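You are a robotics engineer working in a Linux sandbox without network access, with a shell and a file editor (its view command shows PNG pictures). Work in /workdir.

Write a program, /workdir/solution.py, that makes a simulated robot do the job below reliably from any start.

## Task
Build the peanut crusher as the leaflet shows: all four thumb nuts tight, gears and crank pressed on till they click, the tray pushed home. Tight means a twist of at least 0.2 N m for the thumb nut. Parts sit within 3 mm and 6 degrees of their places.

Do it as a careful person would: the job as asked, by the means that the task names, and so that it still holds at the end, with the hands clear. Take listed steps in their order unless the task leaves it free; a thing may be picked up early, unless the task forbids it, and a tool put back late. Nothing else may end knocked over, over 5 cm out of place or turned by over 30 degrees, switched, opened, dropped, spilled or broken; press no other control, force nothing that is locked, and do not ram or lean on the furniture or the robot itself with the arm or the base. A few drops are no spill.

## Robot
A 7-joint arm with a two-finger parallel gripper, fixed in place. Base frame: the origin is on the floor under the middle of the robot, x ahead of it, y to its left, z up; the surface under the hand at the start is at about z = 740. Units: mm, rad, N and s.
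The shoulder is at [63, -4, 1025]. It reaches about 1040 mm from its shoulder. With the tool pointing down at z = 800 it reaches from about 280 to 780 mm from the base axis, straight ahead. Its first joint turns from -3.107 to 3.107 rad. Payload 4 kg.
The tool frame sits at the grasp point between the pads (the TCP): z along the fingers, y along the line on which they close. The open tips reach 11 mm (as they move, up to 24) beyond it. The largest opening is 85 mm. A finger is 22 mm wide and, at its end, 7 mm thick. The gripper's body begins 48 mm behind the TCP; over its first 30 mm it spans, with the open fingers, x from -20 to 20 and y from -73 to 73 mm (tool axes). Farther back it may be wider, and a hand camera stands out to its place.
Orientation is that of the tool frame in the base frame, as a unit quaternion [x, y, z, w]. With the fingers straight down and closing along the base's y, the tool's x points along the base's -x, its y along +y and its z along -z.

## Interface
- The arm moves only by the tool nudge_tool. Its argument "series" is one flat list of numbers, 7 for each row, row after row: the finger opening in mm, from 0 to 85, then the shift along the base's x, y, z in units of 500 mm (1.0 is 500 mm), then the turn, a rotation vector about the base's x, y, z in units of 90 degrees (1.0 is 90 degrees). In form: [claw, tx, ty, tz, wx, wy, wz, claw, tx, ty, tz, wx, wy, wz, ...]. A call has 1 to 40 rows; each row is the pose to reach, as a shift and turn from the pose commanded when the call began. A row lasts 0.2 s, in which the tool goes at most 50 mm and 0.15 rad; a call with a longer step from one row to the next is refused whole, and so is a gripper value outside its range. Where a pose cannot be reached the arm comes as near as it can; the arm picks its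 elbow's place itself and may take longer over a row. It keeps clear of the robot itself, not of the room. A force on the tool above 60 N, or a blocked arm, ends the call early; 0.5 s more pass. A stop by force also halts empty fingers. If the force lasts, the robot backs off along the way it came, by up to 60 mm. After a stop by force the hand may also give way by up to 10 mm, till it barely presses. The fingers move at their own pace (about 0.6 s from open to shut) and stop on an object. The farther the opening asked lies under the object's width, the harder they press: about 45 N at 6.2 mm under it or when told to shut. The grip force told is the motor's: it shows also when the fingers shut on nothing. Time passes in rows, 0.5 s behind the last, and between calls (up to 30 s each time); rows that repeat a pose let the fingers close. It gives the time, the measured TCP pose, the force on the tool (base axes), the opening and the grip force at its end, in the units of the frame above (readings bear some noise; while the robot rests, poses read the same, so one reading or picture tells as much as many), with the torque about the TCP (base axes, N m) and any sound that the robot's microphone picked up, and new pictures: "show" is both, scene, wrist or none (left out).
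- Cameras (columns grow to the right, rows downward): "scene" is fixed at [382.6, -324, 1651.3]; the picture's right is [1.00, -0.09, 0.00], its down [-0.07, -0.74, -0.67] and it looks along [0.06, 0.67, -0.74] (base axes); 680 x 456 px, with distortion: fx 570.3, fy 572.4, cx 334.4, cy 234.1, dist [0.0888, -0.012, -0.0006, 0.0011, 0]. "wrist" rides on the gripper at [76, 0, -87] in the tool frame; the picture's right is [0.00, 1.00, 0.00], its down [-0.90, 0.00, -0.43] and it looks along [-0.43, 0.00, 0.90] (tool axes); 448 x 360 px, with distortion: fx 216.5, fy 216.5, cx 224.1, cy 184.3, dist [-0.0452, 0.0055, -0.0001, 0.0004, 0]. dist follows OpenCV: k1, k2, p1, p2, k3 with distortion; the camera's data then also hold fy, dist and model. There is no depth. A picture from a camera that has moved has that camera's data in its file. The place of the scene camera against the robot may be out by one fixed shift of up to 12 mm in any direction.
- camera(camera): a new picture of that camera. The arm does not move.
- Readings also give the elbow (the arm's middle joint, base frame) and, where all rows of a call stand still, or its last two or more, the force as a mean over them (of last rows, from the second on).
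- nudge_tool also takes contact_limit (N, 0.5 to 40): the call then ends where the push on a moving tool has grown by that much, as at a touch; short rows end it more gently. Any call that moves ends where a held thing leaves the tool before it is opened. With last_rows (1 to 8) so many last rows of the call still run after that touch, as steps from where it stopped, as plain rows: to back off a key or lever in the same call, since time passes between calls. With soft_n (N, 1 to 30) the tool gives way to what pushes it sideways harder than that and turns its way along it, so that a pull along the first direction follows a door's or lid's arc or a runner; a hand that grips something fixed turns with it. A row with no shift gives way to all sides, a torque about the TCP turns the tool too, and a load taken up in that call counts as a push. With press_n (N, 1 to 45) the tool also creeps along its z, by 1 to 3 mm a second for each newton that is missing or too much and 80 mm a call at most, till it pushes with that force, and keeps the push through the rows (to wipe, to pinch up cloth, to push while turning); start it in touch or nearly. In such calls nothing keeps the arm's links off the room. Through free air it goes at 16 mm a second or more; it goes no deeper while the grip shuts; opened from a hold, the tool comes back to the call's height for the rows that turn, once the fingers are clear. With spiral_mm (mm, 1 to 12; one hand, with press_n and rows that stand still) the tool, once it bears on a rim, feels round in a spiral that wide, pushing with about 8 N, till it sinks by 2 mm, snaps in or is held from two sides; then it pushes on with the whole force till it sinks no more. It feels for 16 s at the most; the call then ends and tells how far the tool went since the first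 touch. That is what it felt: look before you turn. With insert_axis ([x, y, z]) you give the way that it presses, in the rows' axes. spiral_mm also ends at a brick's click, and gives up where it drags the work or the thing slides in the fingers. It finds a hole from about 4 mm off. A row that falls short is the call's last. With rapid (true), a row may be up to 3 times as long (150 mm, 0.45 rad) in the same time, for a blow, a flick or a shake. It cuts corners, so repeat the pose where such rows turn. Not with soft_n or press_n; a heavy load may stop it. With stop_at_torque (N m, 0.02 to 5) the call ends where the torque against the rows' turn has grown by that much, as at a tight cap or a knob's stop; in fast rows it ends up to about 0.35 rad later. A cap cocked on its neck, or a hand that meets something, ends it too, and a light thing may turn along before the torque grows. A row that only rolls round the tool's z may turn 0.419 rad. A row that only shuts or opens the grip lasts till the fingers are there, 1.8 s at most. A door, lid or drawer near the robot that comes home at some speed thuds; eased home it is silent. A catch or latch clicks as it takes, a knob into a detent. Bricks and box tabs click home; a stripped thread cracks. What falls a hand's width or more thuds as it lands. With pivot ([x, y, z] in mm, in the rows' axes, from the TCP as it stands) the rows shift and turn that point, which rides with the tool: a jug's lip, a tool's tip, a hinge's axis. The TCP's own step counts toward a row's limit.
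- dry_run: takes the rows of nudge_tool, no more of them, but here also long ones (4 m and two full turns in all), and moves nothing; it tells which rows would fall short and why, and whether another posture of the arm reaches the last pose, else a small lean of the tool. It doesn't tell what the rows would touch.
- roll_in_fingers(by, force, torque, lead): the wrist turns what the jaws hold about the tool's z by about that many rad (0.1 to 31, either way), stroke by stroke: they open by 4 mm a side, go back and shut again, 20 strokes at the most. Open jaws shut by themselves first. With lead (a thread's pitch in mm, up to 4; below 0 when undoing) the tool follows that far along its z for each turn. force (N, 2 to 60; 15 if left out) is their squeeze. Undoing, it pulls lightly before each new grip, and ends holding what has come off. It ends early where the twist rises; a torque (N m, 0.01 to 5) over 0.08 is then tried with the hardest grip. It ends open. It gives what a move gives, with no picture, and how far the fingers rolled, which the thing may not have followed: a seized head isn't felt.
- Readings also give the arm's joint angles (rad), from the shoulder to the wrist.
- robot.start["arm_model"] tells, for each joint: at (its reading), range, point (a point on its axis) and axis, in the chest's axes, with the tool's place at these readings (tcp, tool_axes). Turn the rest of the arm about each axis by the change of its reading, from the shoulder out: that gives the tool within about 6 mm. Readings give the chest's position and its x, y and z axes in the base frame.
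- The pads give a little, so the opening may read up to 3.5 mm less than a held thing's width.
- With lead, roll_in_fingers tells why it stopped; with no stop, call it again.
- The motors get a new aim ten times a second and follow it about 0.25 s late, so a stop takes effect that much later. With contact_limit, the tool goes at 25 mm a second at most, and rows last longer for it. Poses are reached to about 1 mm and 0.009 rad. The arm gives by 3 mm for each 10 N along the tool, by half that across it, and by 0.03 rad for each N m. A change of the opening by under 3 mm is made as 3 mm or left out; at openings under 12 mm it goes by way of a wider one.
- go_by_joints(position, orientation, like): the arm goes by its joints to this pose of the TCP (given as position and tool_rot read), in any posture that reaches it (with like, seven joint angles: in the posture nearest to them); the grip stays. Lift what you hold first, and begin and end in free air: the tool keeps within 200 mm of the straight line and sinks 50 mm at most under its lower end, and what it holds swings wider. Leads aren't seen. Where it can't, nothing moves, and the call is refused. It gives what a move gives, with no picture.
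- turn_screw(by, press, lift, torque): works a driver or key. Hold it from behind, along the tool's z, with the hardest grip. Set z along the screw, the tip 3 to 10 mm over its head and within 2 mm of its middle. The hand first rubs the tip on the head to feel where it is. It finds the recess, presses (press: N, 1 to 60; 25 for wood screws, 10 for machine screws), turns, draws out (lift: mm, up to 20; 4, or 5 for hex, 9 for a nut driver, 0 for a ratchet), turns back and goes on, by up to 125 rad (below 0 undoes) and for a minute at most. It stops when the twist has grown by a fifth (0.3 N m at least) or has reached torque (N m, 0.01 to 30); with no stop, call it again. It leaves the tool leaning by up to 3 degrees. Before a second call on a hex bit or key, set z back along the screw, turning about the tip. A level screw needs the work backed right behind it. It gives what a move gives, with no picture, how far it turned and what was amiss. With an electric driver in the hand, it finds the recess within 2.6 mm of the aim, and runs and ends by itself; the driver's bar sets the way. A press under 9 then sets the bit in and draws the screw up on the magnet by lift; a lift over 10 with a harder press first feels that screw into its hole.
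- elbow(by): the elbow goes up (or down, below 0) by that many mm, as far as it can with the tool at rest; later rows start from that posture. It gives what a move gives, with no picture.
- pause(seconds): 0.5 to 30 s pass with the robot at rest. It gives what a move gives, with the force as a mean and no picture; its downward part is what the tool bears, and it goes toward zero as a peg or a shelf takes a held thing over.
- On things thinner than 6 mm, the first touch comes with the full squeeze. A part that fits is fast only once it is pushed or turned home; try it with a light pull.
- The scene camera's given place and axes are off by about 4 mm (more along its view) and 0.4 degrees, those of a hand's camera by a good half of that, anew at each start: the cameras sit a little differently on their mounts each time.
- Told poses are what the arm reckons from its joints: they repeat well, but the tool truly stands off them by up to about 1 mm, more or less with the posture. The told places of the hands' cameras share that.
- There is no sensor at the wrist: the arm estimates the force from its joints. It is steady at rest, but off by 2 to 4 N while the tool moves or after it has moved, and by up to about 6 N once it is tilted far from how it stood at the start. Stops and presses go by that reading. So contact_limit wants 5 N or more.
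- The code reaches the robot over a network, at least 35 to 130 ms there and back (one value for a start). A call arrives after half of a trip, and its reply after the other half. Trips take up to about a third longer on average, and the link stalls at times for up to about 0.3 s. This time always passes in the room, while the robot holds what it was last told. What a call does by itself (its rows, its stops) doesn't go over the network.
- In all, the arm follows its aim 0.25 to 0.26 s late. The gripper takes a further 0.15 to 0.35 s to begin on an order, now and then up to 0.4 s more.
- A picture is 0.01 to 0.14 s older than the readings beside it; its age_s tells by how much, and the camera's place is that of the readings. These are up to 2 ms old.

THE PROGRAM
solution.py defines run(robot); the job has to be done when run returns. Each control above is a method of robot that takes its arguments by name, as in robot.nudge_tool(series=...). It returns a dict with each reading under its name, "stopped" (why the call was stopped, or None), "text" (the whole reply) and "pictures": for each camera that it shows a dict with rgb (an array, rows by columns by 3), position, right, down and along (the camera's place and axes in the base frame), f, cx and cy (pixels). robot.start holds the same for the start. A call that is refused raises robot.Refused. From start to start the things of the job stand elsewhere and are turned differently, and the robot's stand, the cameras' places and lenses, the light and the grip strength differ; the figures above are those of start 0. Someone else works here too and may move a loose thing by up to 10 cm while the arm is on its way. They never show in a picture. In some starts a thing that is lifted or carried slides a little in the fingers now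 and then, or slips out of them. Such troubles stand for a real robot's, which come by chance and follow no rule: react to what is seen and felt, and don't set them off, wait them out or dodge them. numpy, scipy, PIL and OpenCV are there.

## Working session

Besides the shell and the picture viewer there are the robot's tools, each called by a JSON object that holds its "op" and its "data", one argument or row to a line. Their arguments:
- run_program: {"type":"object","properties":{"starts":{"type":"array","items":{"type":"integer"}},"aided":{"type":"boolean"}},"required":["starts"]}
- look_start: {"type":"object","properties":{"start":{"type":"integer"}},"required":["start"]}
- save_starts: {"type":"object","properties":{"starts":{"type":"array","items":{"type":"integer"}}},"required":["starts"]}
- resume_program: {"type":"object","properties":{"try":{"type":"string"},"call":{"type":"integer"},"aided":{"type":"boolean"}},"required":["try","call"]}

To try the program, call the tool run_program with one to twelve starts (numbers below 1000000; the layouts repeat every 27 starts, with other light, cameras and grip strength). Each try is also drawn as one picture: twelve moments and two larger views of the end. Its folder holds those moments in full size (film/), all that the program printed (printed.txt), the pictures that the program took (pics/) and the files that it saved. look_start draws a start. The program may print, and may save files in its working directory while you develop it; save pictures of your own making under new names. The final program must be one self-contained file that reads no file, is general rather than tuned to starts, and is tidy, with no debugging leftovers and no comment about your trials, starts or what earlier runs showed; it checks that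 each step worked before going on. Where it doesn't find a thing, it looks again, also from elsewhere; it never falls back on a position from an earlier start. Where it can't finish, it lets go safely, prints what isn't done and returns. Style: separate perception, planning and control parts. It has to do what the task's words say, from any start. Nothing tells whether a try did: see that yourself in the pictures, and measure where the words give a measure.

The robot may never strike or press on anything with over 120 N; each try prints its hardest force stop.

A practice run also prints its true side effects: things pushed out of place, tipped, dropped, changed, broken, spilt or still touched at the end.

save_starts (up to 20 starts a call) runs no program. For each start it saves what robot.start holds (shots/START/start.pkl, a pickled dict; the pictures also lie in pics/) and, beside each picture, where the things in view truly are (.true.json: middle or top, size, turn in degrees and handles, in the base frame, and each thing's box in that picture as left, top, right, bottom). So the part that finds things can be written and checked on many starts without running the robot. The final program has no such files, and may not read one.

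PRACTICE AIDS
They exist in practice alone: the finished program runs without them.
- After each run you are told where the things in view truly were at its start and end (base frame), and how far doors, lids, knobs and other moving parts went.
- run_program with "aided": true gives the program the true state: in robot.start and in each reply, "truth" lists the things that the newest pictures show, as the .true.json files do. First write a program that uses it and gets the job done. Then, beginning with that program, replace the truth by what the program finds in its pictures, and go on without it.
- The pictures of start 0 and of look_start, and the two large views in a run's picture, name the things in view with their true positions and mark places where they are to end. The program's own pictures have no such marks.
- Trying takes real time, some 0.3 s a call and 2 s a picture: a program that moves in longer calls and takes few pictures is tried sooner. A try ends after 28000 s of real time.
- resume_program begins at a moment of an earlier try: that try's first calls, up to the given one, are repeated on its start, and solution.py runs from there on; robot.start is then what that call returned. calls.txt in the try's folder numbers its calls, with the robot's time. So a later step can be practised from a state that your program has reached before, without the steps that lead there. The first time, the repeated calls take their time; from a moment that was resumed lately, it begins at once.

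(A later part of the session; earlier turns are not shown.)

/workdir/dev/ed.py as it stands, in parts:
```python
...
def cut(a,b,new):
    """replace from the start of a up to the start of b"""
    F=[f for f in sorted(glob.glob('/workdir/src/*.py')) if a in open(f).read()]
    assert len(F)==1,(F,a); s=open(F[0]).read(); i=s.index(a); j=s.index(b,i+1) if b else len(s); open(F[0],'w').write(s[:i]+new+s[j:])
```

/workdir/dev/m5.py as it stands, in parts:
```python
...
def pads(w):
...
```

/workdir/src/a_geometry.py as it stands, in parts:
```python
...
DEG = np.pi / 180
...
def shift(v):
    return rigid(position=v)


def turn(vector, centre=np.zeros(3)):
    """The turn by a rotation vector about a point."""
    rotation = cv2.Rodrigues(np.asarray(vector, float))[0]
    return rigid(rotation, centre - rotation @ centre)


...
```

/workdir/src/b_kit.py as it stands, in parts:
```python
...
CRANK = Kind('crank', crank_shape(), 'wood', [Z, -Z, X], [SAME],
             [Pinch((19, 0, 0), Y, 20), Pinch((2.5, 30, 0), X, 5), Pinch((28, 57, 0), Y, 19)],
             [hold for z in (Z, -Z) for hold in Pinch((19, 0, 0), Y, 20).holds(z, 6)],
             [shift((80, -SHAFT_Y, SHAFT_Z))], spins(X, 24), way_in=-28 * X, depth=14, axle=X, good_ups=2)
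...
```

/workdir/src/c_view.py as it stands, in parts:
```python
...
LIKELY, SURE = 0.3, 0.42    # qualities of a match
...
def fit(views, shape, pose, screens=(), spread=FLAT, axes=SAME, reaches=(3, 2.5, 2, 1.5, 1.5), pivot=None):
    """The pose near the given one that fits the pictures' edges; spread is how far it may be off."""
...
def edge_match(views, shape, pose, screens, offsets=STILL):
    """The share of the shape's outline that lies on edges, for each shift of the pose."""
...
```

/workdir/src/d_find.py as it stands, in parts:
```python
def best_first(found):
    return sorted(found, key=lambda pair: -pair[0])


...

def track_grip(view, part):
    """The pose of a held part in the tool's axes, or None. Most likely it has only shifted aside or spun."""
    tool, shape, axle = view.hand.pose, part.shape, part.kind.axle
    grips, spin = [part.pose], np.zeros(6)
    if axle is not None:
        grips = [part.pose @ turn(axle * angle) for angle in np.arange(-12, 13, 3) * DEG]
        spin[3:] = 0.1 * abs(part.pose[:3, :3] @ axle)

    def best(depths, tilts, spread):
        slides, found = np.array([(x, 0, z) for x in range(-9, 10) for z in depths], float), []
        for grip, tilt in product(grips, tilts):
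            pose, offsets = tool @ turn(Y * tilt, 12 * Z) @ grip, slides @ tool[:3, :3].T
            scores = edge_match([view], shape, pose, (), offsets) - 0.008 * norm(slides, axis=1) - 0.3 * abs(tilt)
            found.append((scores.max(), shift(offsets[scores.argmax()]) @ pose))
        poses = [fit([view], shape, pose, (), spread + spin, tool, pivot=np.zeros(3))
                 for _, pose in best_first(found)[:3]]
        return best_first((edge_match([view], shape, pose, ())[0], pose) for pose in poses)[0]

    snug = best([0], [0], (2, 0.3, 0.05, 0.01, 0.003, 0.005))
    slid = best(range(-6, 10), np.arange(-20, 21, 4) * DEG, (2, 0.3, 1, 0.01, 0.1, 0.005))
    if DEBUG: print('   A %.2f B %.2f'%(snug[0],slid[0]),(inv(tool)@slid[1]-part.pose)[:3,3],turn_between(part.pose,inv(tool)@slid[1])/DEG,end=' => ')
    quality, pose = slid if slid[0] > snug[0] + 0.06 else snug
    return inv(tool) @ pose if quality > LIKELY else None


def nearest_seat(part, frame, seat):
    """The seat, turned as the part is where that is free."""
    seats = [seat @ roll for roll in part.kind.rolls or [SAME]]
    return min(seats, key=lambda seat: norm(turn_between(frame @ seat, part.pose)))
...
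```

```bash
cd /workdir; cat dev/suffix.py dev/lib.py dev/tg.py dev/tg2.py; ls runs | tail -30; ls runs/030_start138
```

```text
# ---- dev
import warnings; warnings.simplefilter("ignore", UserWarning)
import pickle as _pk, time as _tm, traceback as _tb, sys as _sys
_log = None
def _L(*a):
    print(*a, file=_log or _sys.stdout, flush=True)
def _r(x, n=1): return np.round(np.asarray(x, float), n).tolist()
def _ypr(T): return _r(np.r_[T[:3, 3], np.degrees(Rotation.from_matrix(T[:3, :3]).as_euler('ZYX'))])
def _d(x):
    if isinstance(x, Thing): return f'{x.kind.name if x.kind else "fixed"}@{_ypr(x.pose)}'
    if isinstance(x, Kind): return x.name
    if isinstance(x, Stance): return f'St({_ypr(x.tool)} q{_r(x.start_joints)} o{x.opening:.0f} c{x.cost:.1f} b{[_d(b) for b in x.blockers or ()]})'
    if isinstance(x, Move): return f'Move({_d(x.thing)} {_d(x.pick)} {_d(x.place)})'
    if isinstance(x, np.ndarray) and x.shape == (4, 4): return str(_ypr(x))
    if isinstance(x, np.ndarray): return str(_r(x, 2)) if x.size < 9 else f'arr{x.shape}'
    if isinstance(x, (float, np.floating)): return f'{x:.2f}'
    if isinstance(x, (list, tuple)): return '[' + ', '.join(map(_d, x[:5])) + ']'
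    if isinstance(x, View): return f'v{getattr(x, "n", "")}'
    if x is None or isinstance(x, (bool, int, str, np.bool_)): return str(x)
    return '.'
_S = dict(depth=0, calls=0, views=0, builder=None, truth=None)
def _wrap(owner, name, args=True, post=None):
    f = owner[name] if isinstance(owner, dict) else getattr(owner, name)
    def g(*a, **k):
        ind = ' ' * _S['depth']; t = _tm.process_time()
        if args: _L(f'{ind}> {name}', *[s for s in map(_d, a) if s != '.'])
        _S['depth'] += 1
        try: r = f(*a, **k)
        except (Setback, Impasse) as e: _L(f'{ind}! {name} {type(e).__name__} {e}'); raise
        finally: _S['depth'] -= 1
        if r is not None or not args: _L(f'{ind}< {name}', _d(r), f'({_tm.process_time() - t:.1f}s)', post(r, *a) if post else '')
        return r
    if isinstance(owner, dict): owner[name] = g
    else: setattr(owner, name, g)
def _true(kind, c):
    T = [t for t in _S['truth'] or () if t['name'] == (kind.name if kind is not FRAME else 'crusher frame')]
    if not T: return ''
    t = min(T, key=lambda t: norm(np.array(t['centre']) - c)); return f"TRUE {t['centre']} yaw {t.get('yaw')} err {_r(c - t['centre'])}"
for _n in 'survey nudge search search_frame take put_down set_aside arrange drag fit insert confirm tighten press close_on retire'.split(): _wrap(Builder, _n)
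_wrap(Builder, 'aim', False); _wrap(Builder, 'approach', False)
_G = globals()
_wrap(_G, 'sight', False, lambda r, v, t, s: '' if r is None else f'q {match(v, t.shape, r, s):.2f} moved {_r(apply(r, t.shape.centre) - t.centre)} ' + _true(t.kind, apply(r, t.shape.centre)))
_wrap(_G, 'track_frame', False, lambda r, v, b, s: '' if r is None else f'q {edge_match([v], b.crusher, r, s)[0]:.2f} ' + _true(FRAME, apply(r, FRAME.shape.centre)))
_wrap(_G, 'track_grip', False, lambda r, v, p: '' if r is None else f'q {edge_match([v], p.shape, v.hand.pose @ r, ())[0]:.2f} slid {_r((r - p.pose)[:3, 3], 2)} {_r(turn_between(p.pose, r) / DEG)}')
def _seated(r, v, p, F, s):
    if r is None: return ''
    pose = fit([v], p.shape, F @ r, s, (1.5, 1.5, 1.5, 0.03, 0.03, 0.03))
    return f'q {edge_match([v], p.shape, pose, s)[0]:.2f} off {_r((inv(F) @ pose - r)[:3, 3])} {_r(turn_between(r, inv(F) @ pose) / DEG)} ' + _true(p.kind, apply(F @ r, p.shape.centre))
_wrap(_G, 'seat_in_view', False, _seated)
for _n in 'plan_arrangement plan_nudge locate_fallen plan_shift find_parts take_stock find_leaflet'.split(): _wrap(_G, _n, False)
_wrap(_G, 'learn_mount', False, lambda r, v, f: f'{_ypr(v[0].lens.mount)} {_d(f)} q {match(v, f.shape, f.pose, ()):.2f}')
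def _enc(t): return (t.kind.name if t.kind else 'leaflet' if t.shape is LEAFLET else 'rest', t.pose, t.seat)
_look0 = Arm.look
def _look(self):
    v = _look0(self); v.n = _S['views']; _S['views'] += 1; b = _S['builder']
    _pk.dump(dict(picture=_S['picture'], tool=self.tool, width=self.width, joints=self.joints, mount=self.lens.mount, grey=self.lens.grey, truth=_S['truth'], centre=b.bench.centre,
                  things=[_enc(t) for t in b.bench.things], held=b.held and _enc(b.held), call=_S['calls']), open(f'v{v.n:03d}.pkl', 'wb'))
    _L(' ' * _S['depth'] + f'view {v.n}'); return v
Arm.look = _look
class _Spy:
    def __init__(s, r): s.r = r; s.start = r.start; s.Refused = r.Refused
    def __getattr__(s, name):
        def call(**k):
            ind = ' ' * _S['depth']
            try: x = getattr(s.r, name)(**k)
            except s.Refused as e: _L(f'{ind}REFUSED {name} {e}'); raise
            _S['calls'] += 1
            if name == 'camera':
                _S['truth'] = x.get('truth'); _S['picture'] = x['pictures'][k['camera']]
                if x.get('heard'): _L(f'{ind}camera HEARD {x["heard"]}')
                return x
            o = {a: b for a, b in k.items() if a not in ('series', 'position', 'orientation', 'like', 'insert_axis')}
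            if name == 'nudge_tool':
                R = np.reshape(k['series'], (-1, 7)); goal = _S['builder'].arm.aim[:3, 3] + R[-1, 1:4] * 500; w = f'{len(R)}r o{R[0, 0]:.0f} d{_r(R[-1, 1:4] * 500)} err{_r(x["position"] - goal)}'
            elif name == 'go_by_joints': w = f'JOINTS err{_r(np.subtract(x["position"], k["position"]))} dq{abs(np.subtract(x["joint angles"], k["like"])).max():.2f}'
            else: w = name + str(x.get('fingers rolled', ''))
            _L(f'{ind}#{_S["calls"]} t{x["time"]:.0f} {w} {o or ""} p{x["position"]} F{x["force"]} w{x["gripper_width"]} q{_r(x["joint angles"])}', *([f'HEARD {x["heard"]}'] if x.get('heard') else []),
               *([f'STOP {x["stopped"][:75]}'] if x.get('stopped') else []), *(['SHORT'] if 'out of reach' in x['text'] else []))
            return x
        return call
_init0 = Builder.__init__
def _init(self, robot): _init0(self, robot); _S['builder'] = self
Builder.__init__ = _init
_run0 = run
def run(robot):
    global _log
    _log = open('log.txt', 'w')
    _pk.dump(robot.start, open('start.pkl', 'wb'))
    try: _run0(_Spy(robot))
    except Exception: _L(_tb.format_exc()); print(_tb.format_exc()[-600:])
    _L('END cpu', _tm.process_time())
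import os,glob,pickle,sys,time
os.environ['OMP_NUM_THREADS']=os.environ['OPENBLAS_NUM_THREADS']='1'
for _f in sorted(glob.glob('/workdir/src/[a-z]_*.py')): exec(compile(open(_f).read(),_f,'exec'))
np.set_printoptions(suppress=True,linewidth=200,precision=2)
from PIL import Image
def tool_of(d): return rigid(Rotation.from_quat(d[2]).as_matrix(),d[1])
def loadview(f,w=85,lens=None):
    d=pickle.load(open(f,'rb')); v=View(d[0],tool_of(d),w,lens or Lens()); v.truth=d[3]; return v
def overlay(v,things,screens=(),zoom=2,crop=None,gamma=.75,size=None):
    im=(255*(v.rgb/255)**gamma).astype(np.uint8); P=[v.edges_of(t.shape,t.pose,[s for s in screens if s is not t])[1] for t in things]; o=np.zeros(2)
    if size:
        A=np.vstack(P) if sum(map(len,P)) else np.array([[0,0],v.size]); lo,hi=A.min(0)-6,A.max(0)+6; zoom=size/max(hi-lo); o=(lo+hi)/2-size/2/zoom; sz=(size,size)
    else: sz=tuple(int(x*zoom) for x in v.size)
    im=cv2.warpAffine(im,np.array([[zoom,0,-zoom*o[0]],[0,zoom,-zoom*o[1]]]),sz,flags=cv2.INTER_CUBIC)
    for p in P:
        for q in p: cv2.circle(im,tuple(int(x) for x in (q-o)*zoom*16),12,(255,0,255),-1,cv2.LINE_AA,4)
    return im
def sheet(ims,cols,out='/tmp/v.png'):
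    h=max(i.shape[0] for i in ims); w=max(i.shape[1] for i in ims); M=np.zeros((h*((len(ims)+cols-1)//cols),w*cols,3),np.uint8)
    for k,i in enumerate(ims): M[h*(k//cols):h*(k//cols)+i.shape[0],w*(k%cols):w*(k%cols)+i.shape[1]]=i
    Image.fromarray(M).save(out)
def label(im,t): cv2.putText(im,str(t),(3,12),0,.45,(255,255,0),1,cv2.LINE_AA); return im
KINDS={k.name:k for k in STEPS}; KINDS['crusher frame']=FRAME
def ypr(T): return np.r_[T[:3,3],np.degrees(Rotation.from_matrix(T[:3,:3]).as_euler('ZYX'))]
def load_bench(d):
    if not isinstance(d,dict): d=pickle.load(open(f'/workdir/benches/{d}.pkl','rb'))
    K={k.name:k for k in STEPS+[FRAME]}; b=Bench(d['centre'])
    b.things=[Thing(K[n].shape,p,K[n],s) if n in K else Thing(LEAFLET if n=='leaflet' else ROLLER_REST,p) for n,p,s in d['things']]
    if b.things: b.frame=b.things[0]
    if len(b.things)>2: b.mark_out()
    return b
def draw(b,extra=(),sc=.42):
    im=np.full((int(1250*sc),int(1150*sc),3),255,np.uint8); px=lambda P:(np.column_stack([P[:,0]+50,850-P[:,1]])*sc).astype(np.int32)
    G=np.array([(x,y,0) for x in range(-50,1100,10) for y in range(-400,850,10)],float)
    for o,c in((b.fence,235),(b.top,215)):
        for p in px(G[within(o,G)]): cv2.circle(im,tuple(map(int,p)),3,(c,c,c),-1)
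    C={'green':(0,160,0),'yellow':(220,200,0),'red':(200,0,0),'brass':(170,140,0),'black':(0,0,0),'blue':(0,0,220),'orange':(250,130,0),'wood':(150,100,50),'white':(255,255,255),'':(120,120,120)}
    for t in b.things:
        for so in t.shape.solids: cv2.fillConvexPoly(im,cv2.convexHull(px(apply(t.pose,so.corners))),C[so.colour])
    for t in extra:
        for so in t.shape.solids: cv2.polylines(im,[cv2.convexHull(px(apply(t.pose,so.corners)))],True,(255,0,255))
    cv2.circle(im,tuple(map(int,px(SHOULDER[None])[0])),6,(0,0,0),-1)
    for r in(400,600,800): cv2.circle(im,tuple(map(int,px(SHOULDER[None])[0])),int(r*sc),(150,150,255),1)
    return im
def why_not(planner,frame):
    crusher=[Thing(FRAME.shape,frame,FRAME)]+[Thing(k.shape,frame@s,k,s) for k in STEPS for s in k.seats]; out=[]
    for k,t in enumerate(crusher[1:],1):
        P=Planner(planner.things+crusher[:k],planner.fence,planner.joints,planner.slack)
        if not P.place(t.kind,frame,t.seat,t.kind.holds): out.append(t.kind.name.split()[-2 if t.kind in ROLLERS+(WHITE,BLUE) else -1])
        elif t.kind in PRESSED and not P.push(t,frame): out.append('push')
    return out
Q0=np.array([0,.6,0,1.4,0,1.1,0])
def lv(run,start,n):
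    d=pickle.load(open(f'/workdir/runs/{run:03d}_start{start}/v{n:03d}.pkl','rb')); lens=Lens(); lens.mount,lens.grey=d['mount'],d['grey']
    v=View(d['picture'],d['tool'],d['width'],lens); v.d=d; v.truth=d['truth']; v.bench=load_bench(d); K={k.name:k for k in STEPS}
    v.held=d['held'] and Thing(K[d['held'][0]].shape,d['tool']@d['held'][1],K[d['held'][0]]); v.tag=f'{start}/{n}'; return v
def show(specs,cols=3,zoom=1.0,marks=True):
    ims=[]
    for sp in specs:
        v=lv(*sp); T=v.bench.things+([v.held] if v.held else []); ims.append(label(overlay(v,T if marks else [],T,zoom),v.tag))
    sheet(ims,cols)
def crop(v,p,mm=45,size=260,things=(),gamma=.6):
    c=v.project(np.array([p],float))[0]; zoom=size/(2*mm/v.scale(np.array(p,float))); o=c-size/2/zoom
    im=cv2.warpAffine((255*(v.rgb/255)**gamma).astype(np.uint8),np.array([[zoom,0,-zoom*o[0]],[0,zoom,-zoom*o[1]]]),(size,size),flags=cv2.INTER_CUBIC)
    for t in things:
        for q in v.edges_of(t.shape,t.pose,[])[1]: cv2.circle(im,tuple(int(x) for x in (q-o)*zoom*16),10,(255,0,255),-1,cv2.LINE_AA,4)
    return label(im,v.tag)
def views_in(run,start,a,b):
    import re
    return [int(m.group(1)) for l in open(f'/workdir/runs/{run:03d}_start{start}/log.txt').read().split('\n')[a:b] if (m:=re.search(r'view (\d+)',l))]
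def closest(run,start,a,b,p,n=2):
    V=[lv(run,start,k) for k in views_in(run,start,a,b)]
    return best_views(V,np.array(p,float),[],n)
exec(open('lib.py').read())
DEBUG=1
C=[(28,128,63),(28,129,63),(28,130,70),(28,132,65),(28,133,71),(30,137,61),(30,138,67),(30,138,76),(30,139,74),(30,140,59),(30,141,78),(30,142,64),(30,142,75),(30,143,65),(30,144,98),(30,145,66),(30,146,109),(30,147,63),(30,148,68)]
def held(v): return Thing(v.held.shape,inv(v.hand.pose)@v.held.pose,v.held.kind)
if __name__=='__main__':
  for c in C+[(30,139,66),(30,140,49)]:
    v=lv(*c); h=held(v); t=time.time(); g=track_grip(v,h)
    print(c,'%.2f'%edge_match([v],h.shape,v.hand.pose@g,())[0],(g-h.pose)[:3,3],turn_between(h.pose,g)/DEG,'x%+d'%h.pose[0,0],'%.1fs'%(time.time()-t))
exec(open('lib.py').read())
import re,collections
DEBUG=0
R=collections.defaultdict(list)
for f in sorted(glob.glob('/workdir/runs/0[23][08]_start1[2-4]*/log.txt')):
    L=open(f).read().split('\n'); run,s=int(f[14:17]),int(f[23:26])
    for i,l in enumerate(L):
        if 'track_grip' in l and 'slid' in l:
            v=lv(run,s,int(L[i-1].split()[-1])); h=Thing(v.held.shape,inv(v.hand.pose)@v.held.pose,v.held.kind)
            if h.kind is CRANK: continue
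            old=np.concatenate(eval(l.split('slid ')[1].replace('] [','],[')))[[0,2,4]]
            g=track_grip(v,h); new=np.r_[(g-h.pose)[:3,3],turn_between(h.pose,g)/DEG][[0,2,4]] if g is not None else np.full(3,np.nan)
            R[h.kind.name].append(np.r_[old,new])
            if abs(old[1])>1.3 or abs(old[2])>3 or abs(new[1])>1.3 or abs(old[0]-new[0])>1.2 or g is None: print(v.tag,h.kind.name,old,new,flush=True)
for k,r in R.items(): print(k,len(r),np.nanmedian(r,0),1.48*np.nanmedian(abs(r-np.nanmedian(r,0)),0))
026_start124
026_start125
026_start126
026_start127
027_start118
027_start124
027_start125
027_start126
027_start127
028_start128
028_start129
028_start130
028_start131
028_start132
028_start133
029_start134
029_start135
029_start136
030_start137
030_start138
030_start139
030_start140
030_start141
030_start142
030_start143
030_start144
030_start145
030_start146
030_start147
030_start148
calls.txt
film.png
log.txt
printed.txt
solution.py
start.pkl
v000.pkl
v001.pkl
v002.pkl
v003.pkl
v004.pkl
v005.pkl
v006.pkl
v007.pkl
v008.pkl
v009.pkl
v010.pkl
v011.pkl
v012.pkl
v013.pkl
v014.pkl
v015.pkl
v016.pkl
v017.pkl
v018.pkl
v019.pkl
v020.pkl
v021.pkl
v022.pkl
v023.pkl
v024.pkl
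v025.pkl
v026.pkl
v027.pkl
v028.pkl
v029.pkl
v030.pkl
v031.pkl
v032.pkl
v033.pkl
v034.pkl
v035.pkl
v036.pkl
v037.pkl
v038.pkl
v039.pkl
v040.pkl
v041.pkl
v042.pkl
v043.pkl
v044.pkl
v045.pkl
v046.pkl
v047.pkl
v048.pkl
v049.pkl
v050.pkl
v051.pkl
v052.pkl
v053.pkl
v054.pkl
v055.pkl
v056.pkl
v057.pkl
v058.pkl
v059.pkl
v060.pkl
v061.pkl
v062.pkl
v063.pkl
v064.pkl
v065.pkl
v066.pkl
v067.pkl
v068.pkl
v069.pkl
v070.pkl
v071.pkl
v072.pkl
v073.pkl
v074.pkl
v075.pkl
v076.pkl
v077.pkl
v078.pkl
v079.pkl
v080.pkl
v081.pkl
v082.pkl
v083.pkl
```

```bash
cd /workdir; grep -n "def track_grip" -A28 solution.py; cat dev/ed.py dev/sm.sh dev/lg.sh dev/m1.py dev/x_drop.py; ls benches
```

```text
1036:def track_grip(view, shape, grip):
1037-    """The pose of a held part in the tool's axes, or None; it can only slide and turn between the pads."""
1038-    tool, found = view.hand.pose, []
1039-    slides = np.array([(x, 0, z) for x in range(-9, 10) for z in range(-6, 10)], float)
1040-    for angle in np.arange(-20, 21, 4) * DEG:
1041-        pose = tool @ turn(Y * angle, 12 * Z) @ grip
1042-        offsets = slides @ tool[:3, :3].T
1043-        scores = edge_match([view], shape, pose, (), offsets) - 0.008 * norm(slides, axis=1) - 0.3 * abs(angle)
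1044-        found.append((scores.max(), shift(offsets[scores.argmax()]) @ pose))
1045-    poses = [fit([view], shape, pose, (), (2, 0.3, 1, 0.01, 0.1, 0.005), tool)
1046-             for pose in [tool @ grip] + [pose for _, pose in best_first(found)[:2]]]
1047-    quality, pose = best_first((edge_match([view], shape, pose, ())[0] + 0.04 * (pose is poses[0]), pose)
1048-                               for pose in poses)[0]
1049-    return inv(tool) @ pose if quality > LIKELY else None
1050-
1051-
1052-def nearest_seat(part, frame, seat):
1053-    """The seat, turned as the part is where that is free."""
1054-    seats = [seat @ roll for roll in part.kind.rolls or [SAME]]
1055-    return min(seats, key=lambda seat: norm(turn_between(frame @ seat, part.pose)))
1056-
1057-
1058-def seat_in_view(view, part, frame, screens):
1059-    """The part's seat, spun about its axle as the view shows it; None if the part does not show there."""
1060-    seats = [part.seat] if part.kind.axle is None else [part.seat @ spin for spin in spins(part.kind.axle, 90)]
1061-    seat = max(seats, key=lambda seat: edge_match([view], part.shape, frame @ seat, screens)[0])
1062-    pose = fit([view], part.shape, frame @ seat, screens, (1.5, 1.5, 1.5, 0.03, 0.03, 0.03))
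1063-    seen = edge_match([view], part.shape, pose, screens)[0] > LIKELY and near(pose, frame @ seat, 5, 0.14)
1064-    return seat if seen else None
import glob
def sub(a,b,n=1):
    F=[f for f in sorted(glob.glob('/workdir/src/*.py')) if a in open(f).read()]
    assert len(F)==1,(F,a); s=open(F[0]).read(); assert n!=1 or s.count(a)==1,('several',a); open(F[0],'w').write(s.replace(a,b))
def cut(a,b,new):
    """replace from the start of a up to the start of b"""
    F=[f for f in sorted(glob.glob('/workdir/src/*.py')) if a in open(f).read()]
    assert len(F)==1,(F,a); s=open(F[0]).read(); i=s.index(a); j=s.index(b,i+1) if b else len(s); open(F[0],'w').write(s[:i]+new+s[j:])
#!/bin/bash
# summary of a log without plain motion lines: sm.sh RUN START FROM TO
f=/workdir/runs/$(printf %03d $1)_start$2/log.txt
sed -n "${3:-1},${4:-\$}p" $f | grep -nE "^ *[<>!]|STOP|HEARD|SHORT|REFUSED|Error|view" | grep -vE "view|< approach|< take|< aim|> close_on|> take|> confirm|> insert|close_on True" | sed -E 's/ St\(.*//; s/\.0([],])/\1/g; s/, /,/g; s/-0([],])/0\1/g; s/\([0-9.]+s\)//; s/ q\[[^]]*\]//; s/stopped in row/r/; s/the force on the tool changed by as much as was asked.*/touch/; s/ +/ /g; s/TRUE \[[^]]*\]//' | cut -c1-${5:-170}
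#!/bin/bash
# lg.sh RUN START PATTERN before after [width] : log lines round the first match
f=/workdir/runs/$(printf %03d $1)_start$2/log.txt
grep -n -m${7:-1} -B$4 -A$5 -E "$3" $f | sed -E 's/ St\(.*//; s/\.0([],])/\1/g; s/, /,/g; s/-0([],])/0\1/g' | cut -c1-${6:-190}
import os,pickle,sys; os.environ['OMP_NUM_THREADS']=os.environ['OPENBLAS_NUM_THREADS']='1'
s=int(sys.argv[1]); os.makedirs(f'/tmp/mock/{s}',exist_ok=True); os.chdir(f'/tmp/mock/{s}')
exec(''.join(open(f).read() for f in sorted(__import__('glob').glob('/workdir/src/[a-z]_*.py'))))
sight=lambda v,t,s:t.pose
track_frame=lambda v,b,s:b.frame.pose
track_grip=lambda v,p:p.pose
seat_in_view=lambda v,p,f,s:p.seat
def _survey(self):
    d=pickle.load(open(f'/workdir/benches/{s}.pkl','rb')); K={k.name:k for k in STEPS+[FRAME]}; b=self.bench
    b.things=[Thing(K[n].shape,p,K[n]) if n in K else Thing(LEAFLET if n=='leaflet' else ROLLER_REST,p) for n,p,_ in d['things']]; b.frame=b.things[0]; b.mark_out()
Builder.survey=_survey; Builder.confirm=lambda s,p:None
exec(open('/workdir/dev/suffix.py').read().replace("_wrap(_G, 'sight'","0 and _wrap(_G, 'sight'").replace("_wrap(_G, 'track","0 and _wrap(_G, 'track").replace("_wrap(_G, 'seat_in","0 and _wrap(_G, 'seat_in").replace('Arm.look = _look','')); exec(open('/workdir/dev/mockbot.py').read())
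m=Mock(pickle.load(open(f'/workdir/shots/{s}/start.pkl','rb'))); cur={}; hits=[]
_c=Builder.close_on
def close_on(self,t,st): cur['w']=st.hold.width; cur['t']=t; return _c(self,t,st)
Builder.close_on=close_on
_rel=Builder.release
def release(self,*a): cur['w']=0; return _rel(self,*a)
Builder.release=release
_dr=Builder.drag
def drag(self,*a): cur['drag']=1; _dr(self,*a); cur['drag']=cur['w']=0
Builder.drag=drag
_pr=Builder.press
def press(self,p): cur['press']=p; _pr(self,p); cur['press']=None
Builder.press=press
m.hold=lambda:cur.get('w')
def watch(T,why):
    b=_S['builder']; things=[t for t in b.bench.things if not (t is cur.get('t') and cur.get('w')) and t is not cur.get('press') and not(cur.get('drag') and t.kind is FRAME)]
    H=touched(T,m.w,things,0) if why!='touch' else set()
    H={h for h in H if min(sh.distance(apply(inv(T),h.skin)).min() for sh in (hand_shape(round(m.w)),WRIST))<0}
    if b.held and why!='touch':
        P=apply(T,b.held.skin); H|={t for t in things if norm(t.centre-P[0])<400 and t.shape.distance(apply(inv(t.pose),P)).min()<-1}
        if P[:,2].min()<TABLE-1.5: _L('   TABLE HIT')
    for h in H: hits.append((why,h.kind.name if h.kind else 'fixed')); _L('   HIT',why,_d(h),_ypr(T))
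    if not within(b.bench.fence,apply(T,WRIST.corners)).all(): hits.append((why,'fence'))
m.watch=watch
run(m)
import collections; L=open('log.txt').read()
print(s,'t',round(m.t),'calls',_S['calls'],'cpu',round(_tm.process_time()),'aside',L.count('> set_aside'),'drag',L.count('> drag'),'refused',L.count('REFUSED'),'short',L.count('SHORT'),dict(collections.Counter(hits)))
_rng = np.random.default_rng(int(_tm.time()) % 100000)
def _tr(kind):
    return [{k: v for k, v in t.items() if k not in ('box', 'name', 'handles')} for t in _S['truth'] or () if t['name'] == kind.name]
def _drop(self, thing):
    arm, bench, kind = self.arm, self.bench, thing.kind
    plan = lambda: plan_shift(bench, self.planner, thing, lanes(bench.frame.pose))
    move = plan()
    if not move or move.blockers: return False
    self.take(thing, plan)
    a = arm.tool[:3, 3]; f = _rng.uniform(0.15, 0.6); d = (bench.frame.centre - a) * (1, 1, 0)
    p = a + f * d
    if norm((p - bench.frame.centre)[:2]) < 150 and kind is not BLOCK: p = bench.frame.centre - unit(d) * 170
    p[2] = a[2] + _rng.uniform(10, 70)
    for _ in range(30):
        lean = _rng.choice([-1, 1]) * _rng.uniform(35, 70) * DEG * (_rng.random() < 0.65)
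        goal = shift(p - a) @ turn(arm.tool[:3, 1] * lean, a) @ arm.tool
        J = easiest_posture([goal], arm.joints, 0.1)[0]
        if J is not None and above_table(goal, 60) and not touched(goal, 60, bench.things, 15): break
        p[2] += 3
    else: self.put_down(self.source); return False
    self.travel(goal, J[0])
    arm.opening = min(arm.width + 25, 85)
    arm.rows([shift(unit(d) * 25 * k * (kind is not HOPPER) + 3 * k * Z) @ goal for k in (0, 0.3, 1, 2, 2, 2)])
    _L('DROPPED', kind.name, _r(p), 'lean', round(lean / DEG))
    self.last_seen[kind], self.held = arm.tool[:3, 3], None
    return True
def _right(self, kind, old):
    for _ in range(6):
        new = [t for t in self.bench.of_kind(kind) if t not in old]
        if not new or not tippings(new[0]): break
        self.set_aside(new[0])
    v = self.look_at(new[0].centre, 200, (1.2, -1.2))
    q, pose = locate(v, kind.shape, new[0].centre, 16, self.bench.others(new[0]), kind.ups, self.bench.floors(new[0].centre))
    _L('RESULT', kind.name, f'q {q:.2f} up', _r(pose[2, :3]), 'believed', _r(new[0].pose[2, :3]), _r(new[0].centre), _r(apply(pose, kind.shape.centre)), min(_tr(kind), key=lambda t: norm(np.array(t['centre']) - new[0].centre), default=None))
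def _build(self):
    self.persist(self.survey)
    order = [BLOCK, NUT, BAR, BLOCK, NUT, WHITE, CRANK, BLUE, BLOCK, NUT, BAR, TRAY, BLACK, SILVER, HOPPER]
    for kind in order:
        things = self.bench.of_kind(kind)
        if not things: continue
        thing = things[0]; old = things[1:]
        try:
            if self.persist(lambda: _drop(self, ([t for t in self.bench.of_kind(kind) if t not in old])[0])):
                self.persist(_right, self, kind, old)
        except Impasse as e:
            _L('FAILED', kind.name, e, _tr(kind)); self.last_seen.clear()
Builder.build = _build
1.pkl
10.pkl
11.pkl
12.pkl
13.pkl
14.pkl
15.pkl
16.pkl
17.pkl
18.pkl
19.pkl
2.pkl
20.pkl
21.pkl
22.pkl
23.pkl
24.pkl
25.pkl
3.pkl
4.pkl
5.pkl
6.pkl
7.pkl
8.pkl
9.pkl
```

```bash
cd /workdir/dev; python3 - <<'EOF'
from ed import *
cut('def track_grip(view, part):','def nearest_seat','''def track_grip(view, part):
    """The pose of a held part in the tool's axes, or None; it can only slide and turn between the pads."""
    tool, shape, axle = view.hand.pose, part.shape, part.kind.axle
    grips, spread = [part.pose], np.array([2, 0.3, 1, 0.01, 0.1, 0.005])
    if axle is not None:
        grips = [part.pose @ turn(axle * angle) for angle in np.arange(-12, 13, 3) * DEG]
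        spread[3:] += 0.1 * abs(part.pose[:3, :3] @ axle)

    def best(asides, depths, tilts, spread):
        slides, found = np.array([(x, 0, z) for x in asides for z in depths], float), []
        for grip, tilt in product(grips, tilts):
            pose, offsets = tool @ turn(Y * tilt, 12 * Z) @ grip, slides @ tool[:3, :3].T
            scores = edge_match([view], shape, pose, (), offsets) - 0.008 * norm(slides, axis=1) - 0.3 * abs(tilt)
            found.append((scores.max(), shift(offsets[scores.argmax()]) @ pose))
        poses = [fit([view], shape, pose, (), spread, tool, pivot=None if axle is None else np.zeros(3))
                 for _, pose in best_first(found)[:3]]
        return best_first((edge_match([view], shape, pose, ())[0], pose) for pose in poses)[0]

    if part.kind is CRANK:    # its depth in the fingers hardly shows, so the planned one is trusted more
        kept, doubt = best(range(-9, 10), [0], [0], spread * (1, 1, 0.05, 1, 0.03, 1)), 0.13
    else:
        kept, doubt = best([0], [0], [0], spread), 0.04
    slid = best(range(-9, 10), range(-6, 10), np.arange(-20, 21, 4) * DEG, spread)
    quality, pose = slid if slid[0] > kept[0] + doubt else kept
    return inv(tool) @ pose if quality > LIKELY else None


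''')
EOF
(timeout 550 python3 tg.py > /tmp/tg.out 2>&1 &) ; timeout 550 python3 tg2.py; cat /tmp/tg.out
```

```text
128/30 long silver roller [ 0.5  -1.36  1.2 ] [ 0.5  -1.36  1.2 ]
128/33 clamp bar [ 0.5 -1.4  0.2] [ 0.5  -1.4   0.22]
128/36 clamp bar [-0.2  -1.37 -0.  ] [-0.2  -1.37 -0.02]
129/34 clamp bar [ 0.38 -1.7  -0.4 ] [ 0.38 -1.7  -0.4 ]
129/39 thumb nut [-1.01 -2.65 -2.4 ] [-1.01 -2.65 -2.37]
129/69 catch tray [-0.02 -2.93  0.4 ] [-0.51 -1.37  0.35]
129/71 catch tray [ 0.95 -0.72  1.2 ] [ 1.19 -2.04  0.58]
129/73 catch tray [ 1.76 -2.73  0.  ] [ 1.41 -1.64  0.1 ]
129/75 catch tray [ 0.72 -0.4   0.9 ] [ 0.99 -1.78  0.4 ]
129/77 catch tray [ 2.4  -3.05  0.6 ] [ 2.08 -2.13  0.46]
129/79 catch tray [ 1.39 -2.37  0.5 ] [ 0.66 -0.12  0.56]
129/81 catch tray [ 1.11 -0.67  0.9 ] [ 1.52 -1.9   0.64]
129/83 catch tray [ 0.67 -0.56  0.8 ] [ 0.91 -1.8   0.41]
129/85 catch tray [ 1.3 -2.9  0.5] [ 1.09 -2.11  0.57]
129/87 catch tray [ 0.57 -0.28  0.5 ] [ 1.03 -2.03  0.18]
129/89 catch tray [ 0.83 -0.73  0.8 ] [ 1.04 -1.95  0.31]
129/96 catch tray [ 0.97 -0.62  0.9 ] [ 1.32 -1.98  0.52]
129/98 catch tray [ 0.65 -0.62  0.9 ] [ 0.89 -1.64  0.67]
132/11 bearing block [-0.29 -1.98 -1.3 ] [-0.29 -1.98 -1.33]
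132/35 clamp bar [ 0.3 -1.5 -0. ] [ 0.3  -1.5  -0.04]
132/40 clamp bar [ 0.19 -2.    0.4 ] [ 0.19 -2.    0.36]
133/11 bearing block [-0.37 -1.49 -2.3 ] [ 0.81 -1.6   1.36]
133/17 bearing block [-0.05 -1.64 -0.4 ] [-0.05 -1.64 -0.38]
133/26 long silver roller [ 0.37 -1.31  1.1 ] [ 0.37 -1.31  1.13]
133/81 catch tray [-1.32  0.82 -0.3 ] [-1.37 -1.62 -0.22]
138/28 long silver roller [ 0.57 -1.96  0.6 ] [ 0.57 -1.96  0.57]
138/34 clamp bar [ 0.55 -1.52 -0.7 ] [ 0.55 -1.52 -0.73]
138/36 clamp bar [ 0.11 -1.55 -0.1 ] [ 0.11 -1.55 -0.09]
139/15 bearing block [ 0.34 -1.46 -0.5 ] [ 0.34 -1.46 -0.52]
139/33 clamp bar [-0.19  1.73  0.2 ] [-0.19  1.73  0.21]
140/34 clamp bar [-0.4  -1.46  0.1 ] [-0.4  -1.46  0.15]
140/40 thumb nut [-1.04 -2.15 -0.5 ] [-1.04 -2.15 -0.52]
140/49 small white gear [ 0.3  -0.19  0.8 ] [-0.98 -0.44  0.28]
140/65 catch tray [3.24 4.03 3.7 ] [3.24 4.03 3.74]
141/22 bearing block [-0.63 -1.42 -0.2 ] [-0.63 -1.42 -0.22]
141/41 long silver roller [ 0.08 -1.64 -0.4 ] [ 0.08 -1.64 -0.41]
141/44 clamp bar [ 0.68 -1.5  -0.2 ] [ 0.68 -1.5  -0.16]
141/71 large blue gear [-0.82 -0.68 -9.7 ] [-0.24 -0.58  0.01]
142/13 bearing block [-0.07 -0.85  1.4 ] [ 0.45 -2.93 -2.16]
142/19 bearing block [-0.01 -1.67 -0.1 ] [-0.01 -1.67 -0.06]
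142/31 clamp bar [ 1.76 -1.45 -0.3 ] [ 1.76 -1.45 -0.29]
143/32 long silver roller [ 0.86 -2.27  0.9 ] [ 0.86 -2.27  0.93]
143/38 clamp bar [ 0.29 -1.68 -0.  ] [ 0.29 -1.68 -0.05]
144/59 long silver roller [1.92 2.94 2.7 ] [1.92 2.94 2.74]
144/84 hopper [-0.4  -1.52 -0.1 ] [-0.4  -1.52 -0.15]
145/19 bearing block [ 0.55 -1.64 -0.3 ] [ 0.55 -1.64 -0.31]
146/77 clamp bar [ 0.72 -1.44 -0.1 ] [ 0.72 -1.44 -0.1 ]
146/91 thumb nut [-0.66 -2.02 -0.6 ] [-0.66 -2.02 -0.56]
146/115 catch tray [ 1.52 -2.35  0.5 ] [ 1.52 -2.35  0.47]
147/69 catch tray [ 0.78 -1.61  0.5 ] [ 0.78 -1.61  0.54]
148/28 long silver roller [ 0.59 -1.48  0.7 ] [ 0.59 -1.48  0.74]
148/31 clamp bar [ 0.19 -1.53 -0.3 ] [ 0.19 -1.53 -0.28]
148/34 clamp bar [ 0.9  -1.62 -1.  ] [ 0.9  -1.62 -0.98]
148/36 clamp bar [ 0.08 -1.87 -0.3 ] [ 0.08 -1.87 -0.3 ]
clamp bar 45 [ 0.21 -1.22 -0.2   0.21 -1.22 -0.17] [0.36 0.41 0.3  0.34 0.42 0.22]
bearing block 76 [-0.18 -0.63 -0.05 -0.18 -0.63 -0.02] [0.32 0.44 1.04 0.35 0.45 1.03]
short black roller 18 [-0.22 -0.21 -1.15 -0.22 -0.21 -1.17] [0.32 0.47 0.81 0.32 0.47 0.82]
long silver roller 18 [ 0.13 -0.6  -0.7   0.13 -0.6  -0.71] [0.41 1.09 1.33 0.42 1.09 1.36]
thumb nut 74 [-0.49 -0.29 -0.9  -0.49 -0.29 -0.9 ] [0.49 0.46 0.44 0.49 0.46 0.48]
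small white gear 19 [-0.49 -0.19  0.1  -0.57 -0.11  0.07] [0.31 0.36 0.44 0.18 0.41 0.32]
large blue gear 21 [-0.61 -0.27  0.   -0.59 -0.24  0.03] [0.28 0.47 0.3  0.27 0.49 0.19]
hopper 27 [ 0.09 -0.57  0.1   0.09 -0.57  0.13] [0.47 0.38 0.15 0.47 0.38 0.16]
catch tray 39 [ 0.61 -0.56  0.4   0.63 -0.92  0.31] [1.35 0.73 0.74 1.68 1.3  0.49]
(28, 128, 63) 0.61 [-1.71 -0.05 -0.  ] [-0.26 -0.09 -0.28] x+0 0.4s
(28, 129, 63) 0.64 [-0.12  0.02  0.  ] [ 1.41 -0.04 -0.05] x+1 0.3s
(28, 130, 70) 0.70 [-1.26  0.17 -0.01] [-0.74 -0.06 -0.31] x+0 0.3s
(28, 132, 65) 0.62 [-1.57 -0.13 -0.01] [ 2.33  0.02 -0.15] x+1 0.3s
(28, 133, 71) 0.60 [-2.02  0.06  0.  ] [ 2.2   0.04 -0.15] x+1 0.3s
(30, 137, 61) 0.61 [ 0.39 -0.22 -0.01] [ 2.08 -0.05  0.13] x+0 0.3s
(30, 138, 67) 0.63 [-1.58  0.23 -0.01] [-2.16 -0.05 -0.49] x-1 0.3s
(30, 138, 76) 0.66 [-0.46 -0.02 -0.  ] [-2.12 -0.01 -0.06] x+0 0.3s
(30, 139, 74) 0.62 [-2.01 -0.13 -0.  ] [ 2.08 -0.03  0.07] x+1 0.3s
(30, 140, 59) 0.62 [-1.89 -0.16 -0.01] [3.23 0.08 0.49] x+0 0.4s
(30, 141, 78) 0.73 [-1.17  0.07  1.25] [-0.24 -6.38 -0.07] x-1 0.4s
(30, 142, 64) 0.60 [-3.03  0.17  0.01] [ 2.85  0.09 -0.42] x+0 0.3s
(30, 142, 75) 0.56 [-0.76 -0.05 -0.  ] [0.47 0.02 0.22] x+1 0.3s
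(30, 143, 65) 0.63 [-1.5   0.01 -0.01] [-0.88 -0.   -0.25] x-1 0.3s
(30, 144, 98) 0.61 [-2.04 -0.28 -0.01] [ 1.25 -0.07  0.56] x+1 0.3s
(30, 145, 66) 0.63 [-0.75 -0.12 -0.01] [-0.77 -0.13 -0.38] x-1 0.3s
(30, 146, 109) 0.61 [-0.42 -0.01 -0.01] [ 1.3  -0.09  0.68] x+1 0.3s
(30, 147, 63) 0.64 [-1.27 -0.11  0.  ] [ 0.26 -0.01  0.01] x+0 0.3s
(30, 148, 68) 0.59 [-1.91  0.03 -0.  ] [ 1.14 -0.08  0.18] x+1 0.4s
(30, 139, 66) 0.58 [-0.46  0.19 -0.25] [0.11 0.54 8.38] x+0 0.6s
(30, 140, 49) 0.64 [-0.98  0.24 -0.44] [ 0.14  0.28 11.85] x+0 0.5s
```

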